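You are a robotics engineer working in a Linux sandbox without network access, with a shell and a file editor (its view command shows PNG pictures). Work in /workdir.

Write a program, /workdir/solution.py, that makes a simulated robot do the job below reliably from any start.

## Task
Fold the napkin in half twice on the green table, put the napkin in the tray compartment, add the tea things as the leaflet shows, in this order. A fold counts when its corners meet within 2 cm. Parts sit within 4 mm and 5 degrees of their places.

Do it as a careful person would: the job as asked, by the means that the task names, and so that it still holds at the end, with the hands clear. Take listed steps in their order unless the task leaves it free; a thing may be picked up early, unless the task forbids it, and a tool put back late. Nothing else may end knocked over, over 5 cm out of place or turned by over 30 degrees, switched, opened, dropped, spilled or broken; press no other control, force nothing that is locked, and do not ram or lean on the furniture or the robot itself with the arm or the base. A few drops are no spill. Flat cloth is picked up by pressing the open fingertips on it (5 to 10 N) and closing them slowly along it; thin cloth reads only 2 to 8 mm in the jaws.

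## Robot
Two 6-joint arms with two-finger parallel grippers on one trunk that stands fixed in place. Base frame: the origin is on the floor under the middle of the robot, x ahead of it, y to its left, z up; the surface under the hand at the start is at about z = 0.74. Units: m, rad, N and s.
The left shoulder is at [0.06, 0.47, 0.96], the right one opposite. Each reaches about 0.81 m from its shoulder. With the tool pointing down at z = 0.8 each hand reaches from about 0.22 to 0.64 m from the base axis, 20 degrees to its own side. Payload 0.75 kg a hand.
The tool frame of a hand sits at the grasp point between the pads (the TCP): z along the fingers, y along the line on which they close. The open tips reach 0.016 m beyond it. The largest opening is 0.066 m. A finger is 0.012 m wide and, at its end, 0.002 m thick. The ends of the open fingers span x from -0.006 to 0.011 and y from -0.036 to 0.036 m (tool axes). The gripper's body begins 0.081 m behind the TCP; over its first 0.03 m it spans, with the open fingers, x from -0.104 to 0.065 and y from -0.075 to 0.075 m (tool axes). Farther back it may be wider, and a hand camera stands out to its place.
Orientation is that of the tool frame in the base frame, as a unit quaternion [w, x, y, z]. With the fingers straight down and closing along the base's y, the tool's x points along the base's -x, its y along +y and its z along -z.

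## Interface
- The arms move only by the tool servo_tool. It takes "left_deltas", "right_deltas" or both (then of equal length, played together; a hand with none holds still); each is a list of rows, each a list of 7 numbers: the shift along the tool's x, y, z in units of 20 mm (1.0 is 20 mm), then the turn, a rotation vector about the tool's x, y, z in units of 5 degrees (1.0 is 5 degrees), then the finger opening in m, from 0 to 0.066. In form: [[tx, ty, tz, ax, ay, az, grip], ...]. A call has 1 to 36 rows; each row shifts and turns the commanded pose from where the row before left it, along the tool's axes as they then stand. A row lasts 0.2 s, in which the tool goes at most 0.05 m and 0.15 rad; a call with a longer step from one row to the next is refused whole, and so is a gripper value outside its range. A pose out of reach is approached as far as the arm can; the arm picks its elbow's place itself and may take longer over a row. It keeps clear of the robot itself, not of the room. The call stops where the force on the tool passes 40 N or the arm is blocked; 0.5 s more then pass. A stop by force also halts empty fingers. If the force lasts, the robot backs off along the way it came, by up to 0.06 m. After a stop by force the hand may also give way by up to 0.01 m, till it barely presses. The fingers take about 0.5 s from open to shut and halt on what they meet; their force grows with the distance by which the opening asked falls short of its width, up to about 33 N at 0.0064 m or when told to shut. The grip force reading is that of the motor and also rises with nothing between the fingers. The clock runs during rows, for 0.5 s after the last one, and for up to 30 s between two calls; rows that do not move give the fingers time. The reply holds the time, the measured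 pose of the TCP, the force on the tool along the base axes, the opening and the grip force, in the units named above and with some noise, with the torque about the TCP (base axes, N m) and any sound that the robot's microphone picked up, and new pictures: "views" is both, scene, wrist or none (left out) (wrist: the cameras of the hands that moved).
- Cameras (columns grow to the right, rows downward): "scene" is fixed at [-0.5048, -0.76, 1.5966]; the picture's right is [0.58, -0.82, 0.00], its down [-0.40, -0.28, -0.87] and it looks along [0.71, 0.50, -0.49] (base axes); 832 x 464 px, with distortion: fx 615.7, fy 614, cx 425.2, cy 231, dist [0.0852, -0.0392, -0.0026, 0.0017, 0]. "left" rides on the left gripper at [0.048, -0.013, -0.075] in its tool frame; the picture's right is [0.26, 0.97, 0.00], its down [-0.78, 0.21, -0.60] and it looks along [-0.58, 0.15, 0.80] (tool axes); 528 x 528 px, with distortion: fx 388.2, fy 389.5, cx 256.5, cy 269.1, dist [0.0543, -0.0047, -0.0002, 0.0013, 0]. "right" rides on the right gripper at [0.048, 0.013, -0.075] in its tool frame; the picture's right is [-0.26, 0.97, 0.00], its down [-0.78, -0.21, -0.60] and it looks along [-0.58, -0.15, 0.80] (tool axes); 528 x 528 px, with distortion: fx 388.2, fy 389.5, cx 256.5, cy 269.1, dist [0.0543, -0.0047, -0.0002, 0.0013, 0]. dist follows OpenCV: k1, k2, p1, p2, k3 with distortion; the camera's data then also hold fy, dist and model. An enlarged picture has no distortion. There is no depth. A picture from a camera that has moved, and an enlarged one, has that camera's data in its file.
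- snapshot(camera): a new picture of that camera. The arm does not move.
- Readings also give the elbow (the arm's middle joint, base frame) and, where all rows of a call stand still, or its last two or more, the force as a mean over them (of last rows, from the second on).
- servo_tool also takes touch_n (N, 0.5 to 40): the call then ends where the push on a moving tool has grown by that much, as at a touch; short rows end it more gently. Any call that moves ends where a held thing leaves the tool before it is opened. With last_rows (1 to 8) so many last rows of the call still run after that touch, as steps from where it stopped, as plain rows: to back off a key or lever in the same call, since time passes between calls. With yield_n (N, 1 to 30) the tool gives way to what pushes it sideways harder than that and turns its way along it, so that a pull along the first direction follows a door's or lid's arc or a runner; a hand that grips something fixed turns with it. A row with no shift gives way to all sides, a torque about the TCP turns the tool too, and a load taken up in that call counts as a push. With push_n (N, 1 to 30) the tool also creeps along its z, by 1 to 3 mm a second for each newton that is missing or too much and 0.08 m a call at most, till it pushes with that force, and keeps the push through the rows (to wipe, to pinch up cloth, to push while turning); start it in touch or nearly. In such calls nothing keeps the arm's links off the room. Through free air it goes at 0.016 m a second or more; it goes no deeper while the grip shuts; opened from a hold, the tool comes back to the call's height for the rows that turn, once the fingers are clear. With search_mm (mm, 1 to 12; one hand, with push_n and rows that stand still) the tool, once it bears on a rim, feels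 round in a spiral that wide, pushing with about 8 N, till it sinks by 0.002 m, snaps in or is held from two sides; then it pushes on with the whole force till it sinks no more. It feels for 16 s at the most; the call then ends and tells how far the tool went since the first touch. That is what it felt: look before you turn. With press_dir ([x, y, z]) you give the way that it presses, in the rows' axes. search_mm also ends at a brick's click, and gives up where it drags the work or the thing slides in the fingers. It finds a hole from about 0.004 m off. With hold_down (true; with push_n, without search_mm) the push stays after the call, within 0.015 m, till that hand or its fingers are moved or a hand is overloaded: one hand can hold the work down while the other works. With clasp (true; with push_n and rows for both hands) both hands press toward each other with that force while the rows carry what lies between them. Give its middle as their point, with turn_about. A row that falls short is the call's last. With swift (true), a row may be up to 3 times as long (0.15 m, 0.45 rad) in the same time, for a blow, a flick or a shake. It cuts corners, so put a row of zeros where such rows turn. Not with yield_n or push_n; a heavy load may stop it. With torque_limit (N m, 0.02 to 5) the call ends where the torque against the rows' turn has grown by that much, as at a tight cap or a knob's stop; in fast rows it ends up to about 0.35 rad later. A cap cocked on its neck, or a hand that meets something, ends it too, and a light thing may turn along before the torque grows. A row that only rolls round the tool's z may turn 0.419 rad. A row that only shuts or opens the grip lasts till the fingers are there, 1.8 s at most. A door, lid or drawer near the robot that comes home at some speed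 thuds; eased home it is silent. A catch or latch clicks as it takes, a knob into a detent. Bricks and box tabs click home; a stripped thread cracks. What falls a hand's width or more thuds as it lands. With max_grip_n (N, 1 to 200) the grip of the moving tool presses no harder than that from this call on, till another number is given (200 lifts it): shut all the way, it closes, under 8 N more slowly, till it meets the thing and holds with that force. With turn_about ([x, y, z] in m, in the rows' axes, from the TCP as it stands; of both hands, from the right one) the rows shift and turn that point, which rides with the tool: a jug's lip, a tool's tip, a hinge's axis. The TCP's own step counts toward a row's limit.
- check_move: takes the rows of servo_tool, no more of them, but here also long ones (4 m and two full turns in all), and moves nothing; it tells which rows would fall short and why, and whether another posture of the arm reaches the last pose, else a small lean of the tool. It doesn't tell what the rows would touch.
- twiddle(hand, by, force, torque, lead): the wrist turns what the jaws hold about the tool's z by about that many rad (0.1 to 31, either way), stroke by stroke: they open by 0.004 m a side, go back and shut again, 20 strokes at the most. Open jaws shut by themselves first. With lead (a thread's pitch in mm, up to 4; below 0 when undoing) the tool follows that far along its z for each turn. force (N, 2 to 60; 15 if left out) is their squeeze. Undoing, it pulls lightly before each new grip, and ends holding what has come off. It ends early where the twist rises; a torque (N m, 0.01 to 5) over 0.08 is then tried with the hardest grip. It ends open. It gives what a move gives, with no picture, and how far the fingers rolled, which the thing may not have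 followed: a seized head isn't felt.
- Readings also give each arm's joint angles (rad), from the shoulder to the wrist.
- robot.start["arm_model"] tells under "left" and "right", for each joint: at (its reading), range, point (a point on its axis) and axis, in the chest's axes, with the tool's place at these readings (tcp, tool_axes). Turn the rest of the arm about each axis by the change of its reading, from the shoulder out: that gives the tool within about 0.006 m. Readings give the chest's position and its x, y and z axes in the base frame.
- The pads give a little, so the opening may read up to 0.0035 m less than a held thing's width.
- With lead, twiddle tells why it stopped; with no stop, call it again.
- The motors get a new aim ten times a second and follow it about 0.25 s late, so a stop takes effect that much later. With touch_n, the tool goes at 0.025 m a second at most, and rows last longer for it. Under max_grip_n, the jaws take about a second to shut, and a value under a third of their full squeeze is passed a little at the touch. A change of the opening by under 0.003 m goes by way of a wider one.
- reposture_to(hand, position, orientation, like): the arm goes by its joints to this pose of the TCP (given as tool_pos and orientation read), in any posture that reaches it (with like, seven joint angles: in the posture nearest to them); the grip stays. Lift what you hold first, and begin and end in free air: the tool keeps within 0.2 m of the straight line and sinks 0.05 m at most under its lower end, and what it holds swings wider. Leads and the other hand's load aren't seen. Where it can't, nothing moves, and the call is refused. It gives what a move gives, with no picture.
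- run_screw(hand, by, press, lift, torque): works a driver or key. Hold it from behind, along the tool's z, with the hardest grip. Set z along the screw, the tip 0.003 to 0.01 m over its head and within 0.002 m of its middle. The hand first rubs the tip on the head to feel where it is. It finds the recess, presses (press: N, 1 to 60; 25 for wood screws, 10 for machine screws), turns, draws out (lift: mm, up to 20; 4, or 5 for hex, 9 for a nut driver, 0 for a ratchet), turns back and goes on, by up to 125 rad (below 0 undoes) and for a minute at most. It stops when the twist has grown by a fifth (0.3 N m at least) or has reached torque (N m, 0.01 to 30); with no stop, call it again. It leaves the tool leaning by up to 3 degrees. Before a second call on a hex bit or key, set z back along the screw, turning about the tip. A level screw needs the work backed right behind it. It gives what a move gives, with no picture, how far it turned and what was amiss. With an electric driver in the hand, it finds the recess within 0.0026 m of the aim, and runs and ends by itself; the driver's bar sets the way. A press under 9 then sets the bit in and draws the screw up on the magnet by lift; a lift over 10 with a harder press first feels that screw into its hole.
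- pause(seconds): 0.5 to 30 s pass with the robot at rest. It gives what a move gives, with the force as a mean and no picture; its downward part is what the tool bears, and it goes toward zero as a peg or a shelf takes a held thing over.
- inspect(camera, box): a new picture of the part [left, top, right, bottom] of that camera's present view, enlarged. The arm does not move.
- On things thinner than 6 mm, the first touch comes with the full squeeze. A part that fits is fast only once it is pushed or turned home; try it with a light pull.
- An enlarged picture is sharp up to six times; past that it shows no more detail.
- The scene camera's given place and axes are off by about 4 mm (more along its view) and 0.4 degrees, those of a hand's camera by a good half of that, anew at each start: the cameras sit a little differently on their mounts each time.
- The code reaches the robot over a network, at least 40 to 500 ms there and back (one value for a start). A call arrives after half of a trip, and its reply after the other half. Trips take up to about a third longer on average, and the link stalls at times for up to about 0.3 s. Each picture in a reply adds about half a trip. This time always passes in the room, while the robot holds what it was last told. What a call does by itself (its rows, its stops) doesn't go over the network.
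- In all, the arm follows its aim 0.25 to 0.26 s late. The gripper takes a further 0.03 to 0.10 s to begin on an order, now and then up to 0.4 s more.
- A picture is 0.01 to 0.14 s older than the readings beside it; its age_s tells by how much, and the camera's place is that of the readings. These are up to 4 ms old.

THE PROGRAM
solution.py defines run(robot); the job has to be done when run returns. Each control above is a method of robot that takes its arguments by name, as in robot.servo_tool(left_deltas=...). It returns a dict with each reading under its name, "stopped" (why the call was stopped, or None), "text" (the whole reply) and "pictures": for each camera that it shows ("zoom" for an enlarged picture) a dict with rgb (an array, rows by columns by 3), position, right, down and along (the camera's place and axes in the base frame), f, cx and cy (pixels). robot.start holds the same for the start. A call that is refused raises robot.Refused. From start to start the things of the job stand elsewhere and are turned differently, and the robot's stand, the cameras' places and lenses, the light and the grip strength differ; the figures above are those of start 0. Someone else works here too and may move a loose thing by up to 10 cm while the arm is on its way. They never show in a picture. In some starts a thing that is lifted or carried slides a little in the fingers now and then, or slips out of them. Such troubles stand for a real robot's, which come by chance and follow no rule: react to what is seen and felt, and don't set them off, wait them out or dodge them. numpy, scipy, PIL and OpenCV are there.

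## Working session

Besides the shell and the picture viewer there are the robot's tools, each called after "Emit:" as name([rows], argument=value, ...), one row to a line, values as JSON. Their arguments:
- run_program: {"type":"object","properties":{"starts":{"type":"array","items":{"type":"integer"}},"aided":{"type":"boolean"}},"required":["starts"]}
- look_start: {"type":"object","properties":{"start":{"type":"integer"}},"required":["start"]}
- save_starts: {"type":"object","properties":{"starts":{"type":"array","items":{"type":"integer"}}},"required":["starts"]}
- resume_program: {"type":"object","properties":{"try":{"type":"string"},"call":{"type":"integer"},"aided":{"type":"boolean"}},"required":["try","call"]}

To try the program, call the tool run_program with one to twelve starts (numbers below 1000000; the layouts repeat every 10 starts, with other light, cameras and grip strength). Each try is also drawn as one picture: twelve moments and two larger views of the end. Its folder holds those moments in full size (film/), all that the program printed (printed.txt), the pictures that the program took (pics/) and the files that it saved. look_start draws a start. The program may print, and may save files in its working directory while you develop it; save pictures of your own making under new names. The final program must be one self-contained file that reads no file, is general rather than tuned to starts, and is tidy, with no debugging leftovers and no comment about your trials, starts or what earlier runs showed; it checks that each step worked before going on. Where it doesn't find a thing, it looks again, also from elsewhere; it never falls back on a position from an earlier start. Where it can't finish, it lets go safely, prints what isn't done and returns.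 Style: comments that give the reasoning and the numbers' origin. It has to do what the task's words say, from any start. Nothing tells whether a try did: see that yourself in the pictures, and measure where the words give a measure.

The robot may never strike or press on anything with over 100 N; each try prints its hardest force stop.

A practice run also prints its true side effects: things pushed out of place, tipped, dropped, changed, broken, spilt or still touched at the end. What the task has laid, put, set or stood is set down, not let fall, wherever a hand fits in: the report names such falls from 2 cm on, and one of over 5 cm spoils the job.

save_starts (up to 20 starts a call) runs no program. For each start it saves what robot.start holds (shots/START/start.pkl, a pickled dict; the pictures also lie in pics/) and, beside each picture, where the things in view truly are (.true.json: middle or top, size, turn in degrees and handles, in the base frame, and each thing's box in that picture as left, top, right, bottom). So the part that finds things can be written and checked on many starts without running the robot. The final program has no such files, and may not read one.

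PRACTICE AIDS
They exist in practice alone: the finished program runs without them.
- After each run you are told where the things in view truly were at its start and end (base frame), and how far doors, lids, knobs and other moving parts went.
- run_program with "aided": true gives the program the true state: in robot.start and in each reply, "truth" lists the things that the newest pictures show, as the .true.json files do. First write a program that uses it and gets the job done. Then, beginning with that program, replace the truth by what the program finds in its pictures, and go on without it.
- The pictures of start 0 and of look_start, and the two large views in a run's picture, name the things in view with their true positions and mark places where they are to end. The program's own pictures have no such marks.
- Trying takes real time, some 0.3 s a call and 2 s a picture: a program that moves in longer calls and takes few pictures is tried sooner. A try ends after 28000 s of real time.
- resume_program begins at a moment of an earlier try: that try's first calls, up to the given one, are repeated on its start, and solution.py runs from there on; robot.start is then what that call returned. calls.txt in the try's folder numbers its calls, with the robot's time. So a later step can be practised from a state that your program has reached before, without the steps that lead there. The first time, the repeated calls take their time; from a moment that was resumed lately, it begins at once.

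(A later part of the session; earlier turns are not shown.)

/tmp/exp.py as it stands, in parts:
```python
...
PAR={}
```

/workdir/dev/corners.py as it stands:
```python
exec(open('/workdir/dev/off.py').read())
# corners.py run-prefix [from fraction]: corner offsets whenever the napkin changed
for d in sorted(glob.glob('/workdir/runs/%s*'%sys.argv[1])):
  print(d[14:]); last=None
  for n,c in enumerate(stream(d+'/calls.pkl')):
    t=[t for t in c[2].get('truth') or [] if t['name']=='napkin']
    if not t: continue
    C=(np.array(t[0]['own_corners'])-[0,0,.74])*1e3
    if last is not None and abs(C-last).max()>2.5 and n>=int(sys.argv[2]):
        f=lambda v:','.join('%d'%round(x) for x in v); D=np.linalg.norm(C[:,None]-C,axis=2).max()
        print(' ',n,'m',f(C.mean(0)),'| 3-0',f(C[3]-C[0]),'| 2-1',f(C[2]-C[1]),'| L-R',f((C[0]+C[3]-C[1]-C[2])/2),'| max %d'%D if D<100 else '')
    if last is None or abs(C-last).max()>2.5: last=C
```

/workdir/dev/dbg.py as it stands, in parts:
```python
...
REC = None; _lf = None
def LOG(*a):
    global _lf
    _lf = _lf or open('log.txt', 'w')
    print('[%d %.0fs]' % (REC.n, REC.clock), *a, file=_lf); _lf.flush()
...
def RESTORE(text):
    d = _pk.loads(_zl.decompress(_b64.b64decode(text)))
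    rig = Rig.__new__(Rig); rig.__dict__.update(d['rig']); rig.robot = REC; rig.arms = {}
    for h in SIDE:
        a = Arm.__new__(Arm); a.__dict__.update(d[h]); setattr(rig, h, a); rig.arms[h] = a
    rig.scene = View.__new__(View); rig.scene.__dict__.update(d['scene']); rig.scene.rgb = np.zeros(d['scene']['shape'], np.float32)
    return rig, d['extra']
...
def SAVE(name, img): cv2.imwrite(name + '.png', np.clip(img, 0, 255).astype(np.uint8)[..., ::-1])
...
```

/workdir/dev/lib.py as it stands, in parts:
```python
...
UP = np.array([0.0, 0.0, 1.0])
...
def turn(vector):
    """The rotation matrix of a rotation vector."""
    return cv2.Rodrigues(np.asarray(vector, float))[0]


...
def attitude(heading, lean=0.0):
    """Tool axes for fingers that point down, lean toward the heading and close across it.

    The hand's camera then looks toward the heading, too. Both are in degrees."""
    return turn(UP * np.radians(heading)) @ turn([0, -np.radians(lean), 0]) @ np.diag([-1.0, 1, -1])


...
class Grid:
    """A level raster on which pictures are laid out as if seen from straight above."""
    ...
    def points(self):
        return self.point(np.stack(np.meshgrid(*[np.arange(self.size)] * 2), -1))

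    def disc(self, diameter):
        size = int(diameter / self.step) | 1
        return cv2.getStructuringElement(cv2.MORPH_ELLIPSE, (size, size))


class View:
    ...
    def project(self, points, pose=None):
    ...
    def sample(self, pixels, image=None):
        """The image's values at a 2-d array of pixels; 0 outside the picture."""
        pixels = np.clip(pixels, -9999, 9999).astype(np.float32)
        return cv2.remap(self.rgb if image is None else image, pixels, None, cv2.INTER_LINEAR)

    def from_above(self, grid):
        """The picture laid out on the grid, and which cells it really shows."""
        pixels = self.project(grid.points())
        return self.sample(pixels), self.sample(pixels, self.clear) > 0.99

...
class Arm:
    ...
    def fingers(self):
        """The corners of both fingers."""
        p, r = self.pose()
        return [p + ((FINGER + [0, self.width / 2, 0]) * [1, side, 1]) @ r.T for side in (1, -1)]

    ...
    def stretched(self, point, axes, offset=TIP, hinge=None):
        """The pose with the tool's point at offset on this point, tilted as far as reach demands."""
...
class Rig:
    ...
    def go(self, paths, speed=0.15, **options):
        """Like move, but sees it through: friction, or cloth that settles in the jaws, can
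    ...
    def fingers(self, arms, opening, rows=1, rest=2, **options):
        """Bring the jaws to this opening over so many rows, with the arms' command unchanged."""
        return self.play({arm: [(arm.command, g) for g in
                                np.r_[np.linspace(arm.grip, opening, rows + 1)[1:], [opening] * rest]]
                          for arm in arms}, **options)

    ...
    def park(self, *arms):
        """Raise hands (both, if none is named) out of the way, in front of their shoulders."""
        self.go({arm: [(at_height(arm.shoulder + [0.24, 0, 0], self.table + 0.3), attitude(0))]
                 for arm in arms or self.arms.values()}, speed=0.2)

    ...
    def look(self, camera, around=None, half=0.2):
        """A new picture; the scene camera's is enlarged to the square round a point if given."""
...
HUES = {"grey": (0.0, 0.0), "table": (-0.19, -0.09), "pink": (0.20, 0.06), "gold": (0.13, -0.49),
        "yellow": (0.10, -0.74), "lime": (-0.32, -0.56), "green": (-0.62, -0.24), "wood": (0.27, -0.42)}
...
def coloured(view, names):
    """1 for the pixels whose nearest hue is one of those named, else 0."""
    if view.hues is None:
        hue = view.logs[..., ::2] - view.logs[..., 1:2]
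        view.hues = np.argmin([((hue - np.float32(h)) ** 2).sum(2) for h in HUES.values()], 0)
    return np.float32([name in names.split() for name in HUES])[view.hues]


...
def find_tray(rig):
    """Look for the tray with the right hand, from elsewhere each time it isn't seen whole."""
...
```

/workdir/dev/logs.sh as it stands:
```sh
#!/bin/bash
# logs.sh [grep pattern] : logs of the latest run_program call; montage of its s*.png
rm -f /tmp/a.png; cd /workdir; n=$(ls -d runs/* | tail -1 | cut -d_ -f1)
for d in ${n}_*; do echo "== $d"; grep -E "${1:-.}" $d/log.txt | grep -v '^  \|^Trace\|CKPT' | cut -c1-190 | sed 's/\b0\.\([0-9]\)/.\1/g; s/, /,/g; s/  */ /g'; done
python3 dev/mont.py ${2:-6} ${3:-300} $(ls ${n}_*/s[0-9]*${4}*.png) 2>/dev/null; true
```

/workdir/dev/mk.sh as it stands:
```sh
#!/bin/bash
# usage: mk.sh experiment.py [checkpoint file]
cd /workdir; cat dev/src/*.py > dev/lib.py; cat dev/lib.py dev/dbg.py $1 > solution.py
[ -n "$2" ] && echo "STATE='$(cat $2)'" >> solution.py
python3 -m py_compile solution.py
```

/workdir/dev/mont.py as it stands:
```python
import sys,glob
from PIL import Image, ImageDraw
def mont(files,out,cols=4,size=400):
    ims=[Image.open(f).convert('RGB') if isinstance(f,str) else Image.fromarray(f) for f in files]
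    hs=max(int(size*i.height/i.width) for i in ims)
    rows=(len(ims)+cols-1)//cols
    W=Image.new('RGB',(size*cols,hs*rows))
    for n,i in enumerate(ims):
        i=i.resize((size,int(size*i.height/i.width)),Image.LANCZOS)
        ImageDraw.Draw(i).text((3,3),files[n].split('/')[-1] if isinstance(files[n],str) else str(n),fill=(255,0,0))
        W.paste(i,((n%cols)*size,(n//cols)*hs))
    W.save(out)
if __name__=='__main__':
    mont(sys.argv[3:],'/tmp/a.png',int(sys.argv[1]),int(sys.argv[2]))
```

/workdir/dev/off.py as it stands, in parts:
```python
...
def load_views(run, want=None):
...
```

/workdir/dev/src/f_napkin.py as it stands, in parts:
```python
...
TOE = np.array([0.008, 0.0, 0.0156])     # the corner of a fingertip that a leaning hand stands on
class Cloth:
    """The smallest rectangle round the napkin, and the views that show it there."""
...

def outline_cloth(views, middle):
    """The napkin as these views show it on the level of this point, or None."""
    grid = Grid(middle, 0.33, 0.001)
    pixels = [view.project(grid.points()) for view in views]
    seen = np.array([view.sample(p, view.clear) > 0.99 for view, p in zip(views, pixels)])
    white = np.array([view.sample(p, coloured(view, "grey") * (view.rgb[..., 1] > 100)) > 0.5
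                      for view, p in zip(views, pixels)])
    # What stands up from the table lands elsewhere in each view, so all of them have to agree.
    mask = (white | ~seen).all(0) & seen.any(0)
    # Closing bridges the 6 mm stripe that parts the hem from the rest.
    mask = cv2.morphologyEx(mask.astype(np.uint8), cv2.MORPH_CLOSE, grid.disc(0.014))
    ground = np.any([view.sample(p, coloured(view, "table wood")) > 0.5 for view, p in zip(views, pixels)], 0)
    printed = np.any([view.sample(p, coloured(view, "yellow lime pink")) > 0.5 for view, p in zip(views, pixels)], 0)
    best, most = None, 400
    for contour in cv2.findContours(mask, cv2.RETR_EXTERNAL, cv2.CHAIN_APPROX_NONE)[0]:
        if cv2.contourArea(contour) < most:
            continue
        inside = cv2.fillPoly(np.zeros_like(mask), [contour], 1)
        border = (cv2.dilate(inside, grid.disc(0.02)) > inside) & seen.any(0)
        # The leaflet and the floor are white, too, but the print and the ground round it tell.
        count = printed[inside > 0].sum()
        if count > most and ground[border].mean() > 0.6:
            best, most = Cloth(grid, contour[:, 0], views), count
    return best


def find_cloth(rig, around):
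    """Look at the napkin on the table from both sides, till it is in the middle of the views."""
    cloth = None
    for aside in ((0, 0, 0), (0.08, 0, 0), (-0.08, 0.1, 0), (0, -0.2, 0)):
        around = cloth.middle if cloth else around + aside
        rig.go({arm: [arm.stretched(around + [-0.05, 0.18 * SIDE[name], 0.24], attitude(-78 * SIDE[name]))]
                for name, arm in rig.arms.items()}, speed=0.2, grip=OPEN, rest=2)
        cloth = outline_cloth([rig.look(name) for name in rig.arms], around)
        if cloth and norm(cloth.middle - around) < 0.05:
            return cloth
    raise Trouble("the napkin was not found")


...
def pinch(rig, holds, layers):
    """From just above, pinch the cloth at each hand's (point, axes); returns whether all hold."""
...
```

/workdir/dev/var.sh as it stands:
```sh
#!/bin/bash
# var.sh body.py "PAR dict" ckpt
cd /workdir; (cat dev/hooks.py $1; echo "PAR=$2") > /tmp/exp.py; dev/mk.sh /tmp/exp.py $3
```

View /tmp/a.png

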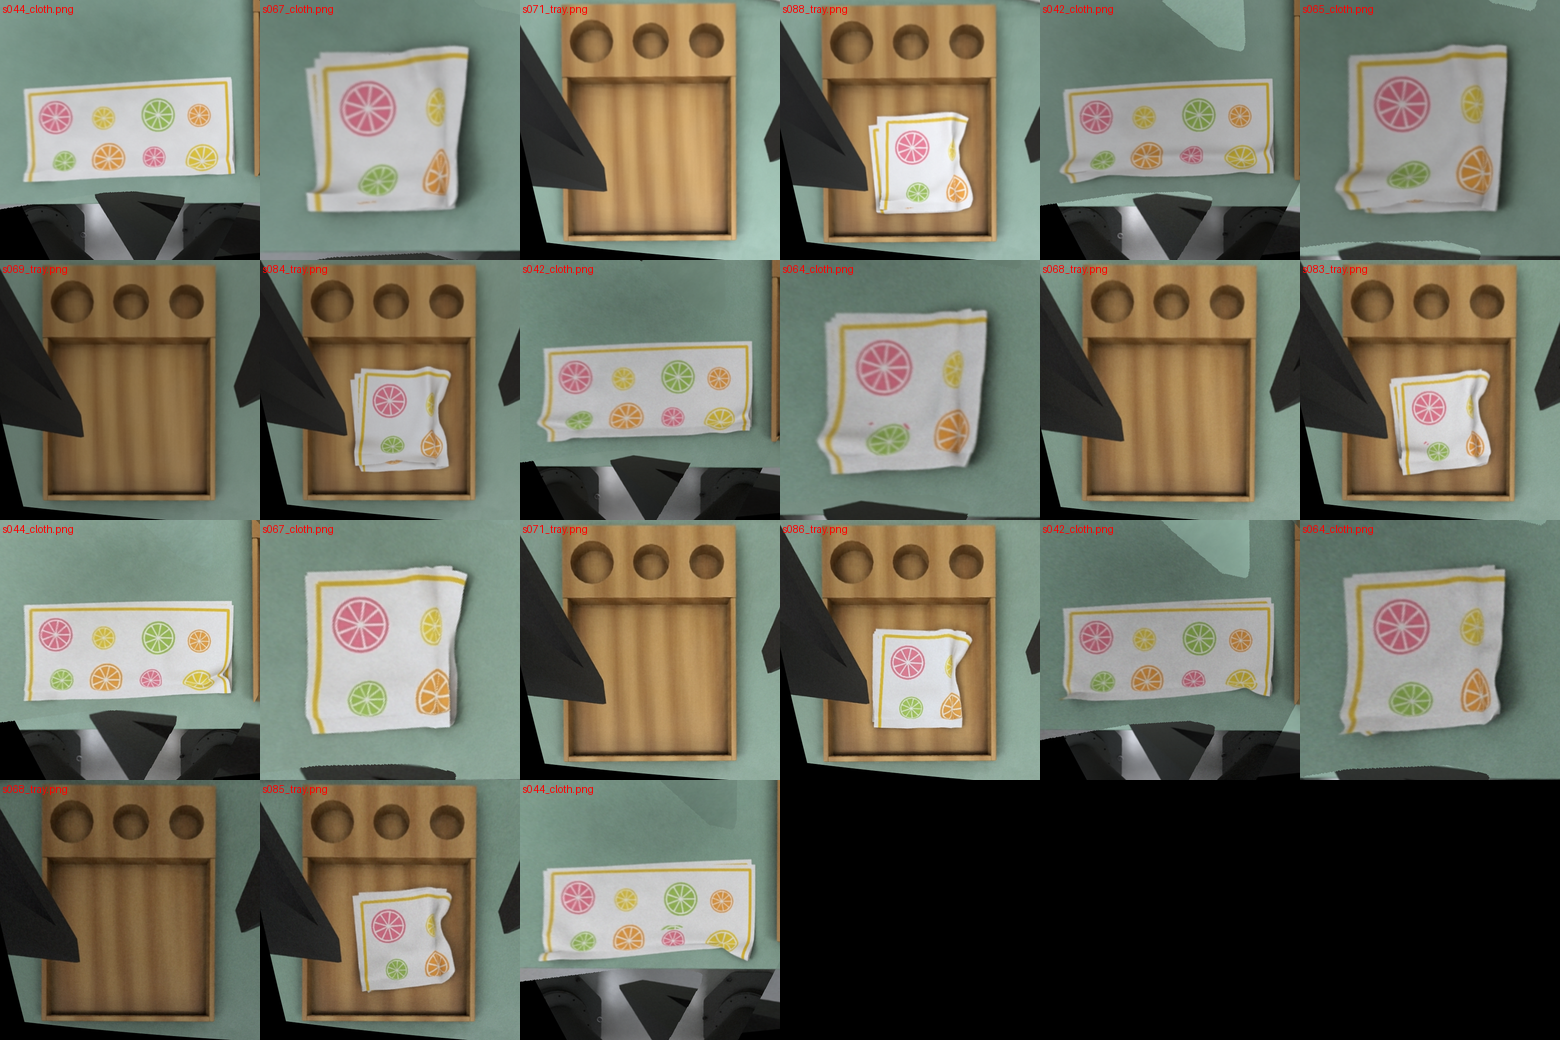

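```bash
cd /workdir; for d in runs/028*; do grep -hE 'pinch|up |match' $d/log.txt | cut -d']' -f2- | sed 's/\b0\.\([0-9]\)/.\1/g; s/, /,/g; s/  */ /g; s/match //; s/ 0\. *\]/]/' | tr '\n' ' '; echo; done; cat > /tmp/w.py <<'E'
exec(open('/workdir/dev/off.py').read())
V=load_views('runs/028_start18',lambda d:d['n'] in (66,67))
ims=[v.from_above(Grid(np.array([.39,0,v.table]),.25,.001))[0] for v in V]
for s in (10,11):
    ims+=[v.rgb for v in load_views(f'runs/028_start{s}',lambda d:d['caller'][-1]=='stow_napkin')]
mont([np.clip(i,0,255).astype(np.uint8) for i in ims],'/tmp/a.png',6,300)
E
python3 /tmp/w.py
```

```text
 left .9895 [ .0004 -.0002]  right .9917 [ .0002 -.0002]  pinch [(.0016,25.7),(.002,3.5)]  up [(.0016,26.1),(.002,3.5)]  right .9853 [.0006 .0004]  left .9903 [.0012 .0002]  pinch [(.002,26.1),(.0027,2.7)]  up [(.002,26.1),(.002,26.1)]  right .9075 [.003 .0018]  pinch [(.0027,6.7)] 
 left .9879 [-.0006 0.]  right .986 [-.0008 .0004]  pinch [(.0015,33.1),(.0018,7.8)]  up [(.0015,33.2),(.0018,7.6)]  right .9769 [-.0002 -.0002]  left .9454 [.0024 .0004]  pinch [(.0021,11.7),(.0024,5.0)]  up [(.0021,12.0),(.0024,4.9)]  right .9359 [.0014 .0008]  pinch [(.0027,5.9)] 
 left .9896 [.0002 0.]  right .9867 [.0002 0.]  pinch [(.002,7.3),(.0016,33.3)]  up [(.002,7.3),(.0016,32.7)]  right .9833 [.0002 .0002]  left .9635 [.0014 .0006]  pinch [(.002,32.9),(.0023,5.7)]  up [(.002,32.9),(.0023,4.6)]  right .9423 [.0018 .0014]  pinch [(.0023,12.9)] 
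 left .9922 [ .0002 -.0002]  right .9907 [ 0. -.0002]  pinch [(.0019,3.7),(.0019,6.0)]  up [(.0019,3.9),(.0019,5.7)]  right .9747 [-.0002 -.0006]  left .9722 [.001 0.]  pinch [(.0025,4.0),(.0027,10.9)]  up [(.0023,3.5),(.0027,10.0)]  right .9563 [.0014 0.]  pinch [(.0023,15.4)] 
 left .9928 [0. .0008]  right .9881 [-.0002 .0004]  pinch [(.0017,14.7),(.0026,4.8)]  up [(.0017,14.2),(.0017,33.0)]  right .9735 [-.0002 -.0002]  left .9798 [0. .001]  pinch [(.0024,6.4),(.0022,12.8)]  up [(.0022,6.4),(.0022,13.1)]  right .9299 [.0016 .0006]  pinch [(.0026,8.9)] 
 left .9884 [.0002 .0004]  right .9903 [-.0002 -.0002]  pinch [(.0015,31.8),(.0017,11.4)]  up [(.0015,32.1),(.0017,11.7)]  right .9779 [ .0008 -.0006]  left .9811 [.0012 .0002]  pinch [(.0025,3.5),(.0023,7.8)]  up [(.0025,3.9),(.0023,7.4)] 
```

View /tmp/a.png

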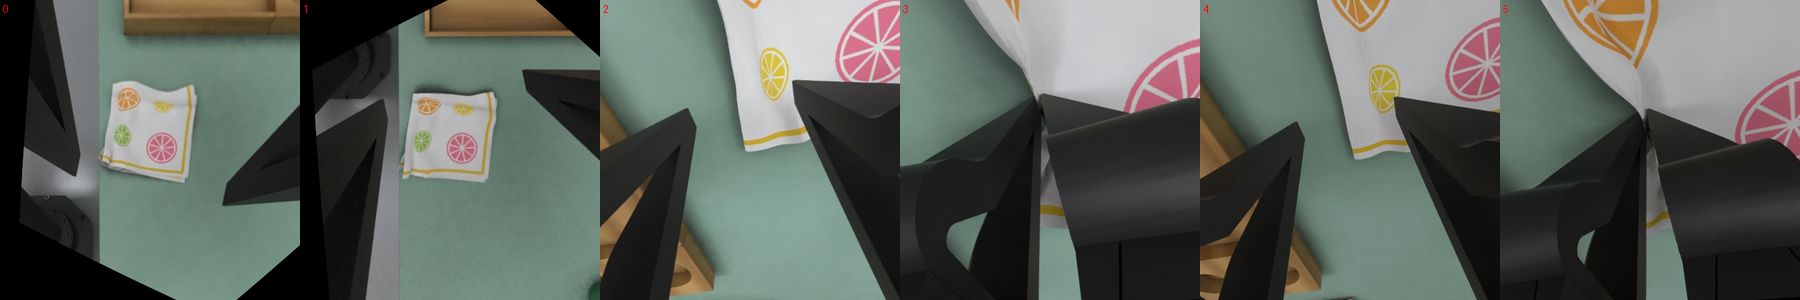

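```bash
cd /workdir; python3 - <<'E'
p='/workdir/dev/src/f_napkin.py'; s=open(p).read()
a=s.index('def outline_cloth'); b=s.index('def find_cloth')
s=s[:a]+'''def outline_cloth(views, middle):
    """The napkin as these views show it on the level of this point, or None."""
    grid = Grid(middle, 0.33, 0.001)
    pixels = [view.project(grid.points()) for view in views]

    def shown(hues, brightness):
        return np.array([view.sample(p, coloured(view, hues) * view.clear * (view.rgb[..., 1] > brightness)) > 0.5
                         for view, p in zip(views, pixels)])

    seen = shown(" ".join(HUES), -1)
    ground = cv2.morphologyEx(np.uint8(shown("table wood", 60).any(0)), cv2.MORPH_OPEN, grid.disc(0.006))
    if not ground.any():
        return None
    on_table = cv2.fillConvexPoly(0 * ground, cv2.convexHull(cv2.findNonZero(ground)), 1)
    # What stands up from the table lands elsewhere in each view, so all of them have to agree.
    white = (shown("grey", 100) | ~seen).all(0) * seen.any(0) * on_table
    # Closing bridges the 6 mm stripe that parts the hem from the rest.
    white = cv2.morphologyEx(white, cv2.MORPH_CLOSE, grid.disc(0.014))
    printed = shown("yellow lime pink", 0).any(0)
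    best, most = None, 400
    for contour in cv2.findContours(white, cv2.RETR_EXTERNAL, cv2.CHAIN_APPROX_NONE)[0]:
        # The leaflet is white, too, but has far less colour on it.
        if cv2.contourArea(contour) > 4000:
            count = printed[cv2.fillPoly(0 * white, [contour], 1) > 0].sum()
            if count > most:
                best, most = Cloth(grid, contour[:, 0], views), count
    return best


'''+s[b:]
open(p,'w').write(s)
E
cat > dev/e20b.py <<'E'
def main(robot):
    rig,ex=RESTORE(STATE); arm=rig.right
    cloth=outline_cloth([rig.look(n) for n in rig.arms],ex['middle']); rig.park(rig.left); LOG(cloth.middle,cloth.heading,cloth.depth,cloth.width)
    ridge=cloth.middle-(cloth.width/2-PAR['inset'])*cloth.left+PAR['dx']*cloth.ahead
    def held(point,roll): return arm.stretched(point,turn(cloth.ahead*np.radians(roll))@attitude(cloth.heading),TOE,cloth.ahead)
    rig.go({arm:[held(ridge+0.06*UP,0),held(ridge+0.02*UP,0)]},grip=PAR['w'],rest=1)
    pinch(rig,{arm:(ridge+0.002*UP,attitude(cloth.heading))},1); way=-cloth.left; r=PAR['roll']; h=PAR['h']
    for d,z in ((0.04,0.012),(0.08,h),(0.12,h),(0.16,h),(0.2,h-0.005),(0.25,0.02),(0.295,0.012)):
        rig.go({arm:[held(ridge+d*way+z*UP,r)]},speed=0.07); SAVE('s%03d_w'%REC.n,rig.look('scene',ridge+(d-0.06)*way,0.11).rgb)
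    end=ridge+d*way; rig.fingers([arm],0.016,rows=2)
    rig.go({arm:[held(end+0.0005*r*way+0.05*UP,r),held(end+0.12*UP,0)]},speed=0.1); find_tray(rig)
E
dev/var.sh dev/e20b.py "dict(inset=0.008,dx=0,w=0.045,roll=5,h=0.036)" runs/028_start11/ckpt_n65.txt; grep cloth runs/028_start11/log.txt
```

```text
[25 35s] cloth [0.475  0.0409 0.7399] 3.1319 0.3225 0.3229 0.9982 0
[42 70s] cloth [0.3729 0.0044 0.7399] 3.3053 0.1504 0.324 0.976 1
[65 132s] cloth [ 0.3716 -0.0266  0.7399] 1.3322 0.1535 0.1464 0.9273 2
```

Emit:
resume_program(try="028_start11", call=65, aided=true)

```text
start 11: the program ran to its end; ended at 169 s after 28 calls; force stops 0; side effects: none; picture: runs/029_start11/film.png
truly, at the start (base frame, m): napkin middle [0.474, 0.04, 0.74], its own corners [[0.306, 0.191, 0.74], [0.323, -0.128, 0.74], [0.642, -0.112, 0.74], [0.625, 0.208, 0.74]], 100% lying open; green table top [0.614, 0.0, 0.74], turned -90.0 degrees; tray compartment top [0.418, -0.315, 0.746], turned -90.0 degrees; pink tea beaker middle [0.69, 0.318, 0.785], turned -56.0 degrees; steel tea strainer middle [0.537, 0.449, 0.773], turned -92.0 degrees; panda lid middle [0.315, 0.407, 0.759], turned -72.0 degrees; green tea caddy middle [0.692, 0.175, 0.771], turned -94.0 degrees; yellow sugar pot middle [0.556, 0.322, 0.766], turned -77.0 degrees; yellow sugar lid middle [0.475, 0.317, 0.755], turned -106.0 degrees; pink sticker tin middle [0.384, 1.035, 0.748], turned -6.0 degrees; bamboo tea tray middle [0.466, -0.315, 0.752], turned -90.0 degrees; yellow crayon pack middle [0.524, 1.03, 0.748], turned 5.0 degrees
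truly, at the end (base frame, m): napkin middle [0.381, -0.344, 0.751], its own corners [[0.46, -0.28, 0.747], [0.452, -0.283, 0.747], [0.445, -0.27, 0.746], [0.466, -0.293, 0.747]], 20% lying open; green table top [0.614, 0.0, 0.74], turned -90.0 degrees; tray compartment top [0.418, -0.315, 0.746], turned -90.0 degrees; pink tea beaker middle [0.69, 0.318, 0.785], turned -56.0 degrees; steel tea strainer middle [0.537, 0.449, 0.773], turned -92.0 degrees; panda lid middle [0.315, 0.407, 0.759], turned -72.0 degrees; green tea caddy middle [0.692, 0.175, 0.771], turned -94.0 degrees; yellow sugar pot middle [0.556, 0.322, 0.766], turned -77.0 degrees; yellow sugar lid middle [0.475, 0.317, 0.755], turned -106.0 degrees; bamboo tea tray middle [0.466, -0.315, 0.752], turned -90.0 degrees
```

```bash
cd /workdir; dev/logs.sh 'Error|Trouble|STOP|pinch' 4 380; python3 dev/corners.py 029 0
```

```text
== runs/029_start11
[8 150s] pinch [(.0024,13.0)]
029_start11
  8 m 435,19,1 | 3-0 4,-8,1 | 2-1 2,3,-1 | L-R 4,0,1 | max 9
  10 m 446,-25,1 | 3-0 3,-10,1 | 2-1 -1,9,-1 | L-R 6,-6,1 | max 18
  12 m 449,-76,1 | 3-0 2,-11,1 | 2-1 -1,11,-1 | L-R 6,-8,1 | max 20
  14 m 446,-112,1 | 3-0 2,-12,0 | 2-1 -3,12,-1 | L-R 8,-8,1 | max 22
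  16 m 453,-156,9 | 3-0 3,-11,8 | 2-1 -2,10,-8 | L-R 8,-6,9 | max 25
  18 m 458,-198,25 | 3-0 2,-11,-6 | 2-1 -2,12,5 | L-R 8,-8,-4 | max 24
  20 m 449,-237,7 | 3-0 5,-13,1 | 2-1 -4,13,-1 | L-R 10,-9,1 | max 26
  22 m 444,-277,7 | 3-0 6,-13,1 | 2-1 -6,14,0 | L-R 13,-10,2 | max 29
  24 m 455,-281,7 | 3-0 5,-13,0 | 2-1 -7,14,-1 | L-R 15,-10,1 | max 31
```

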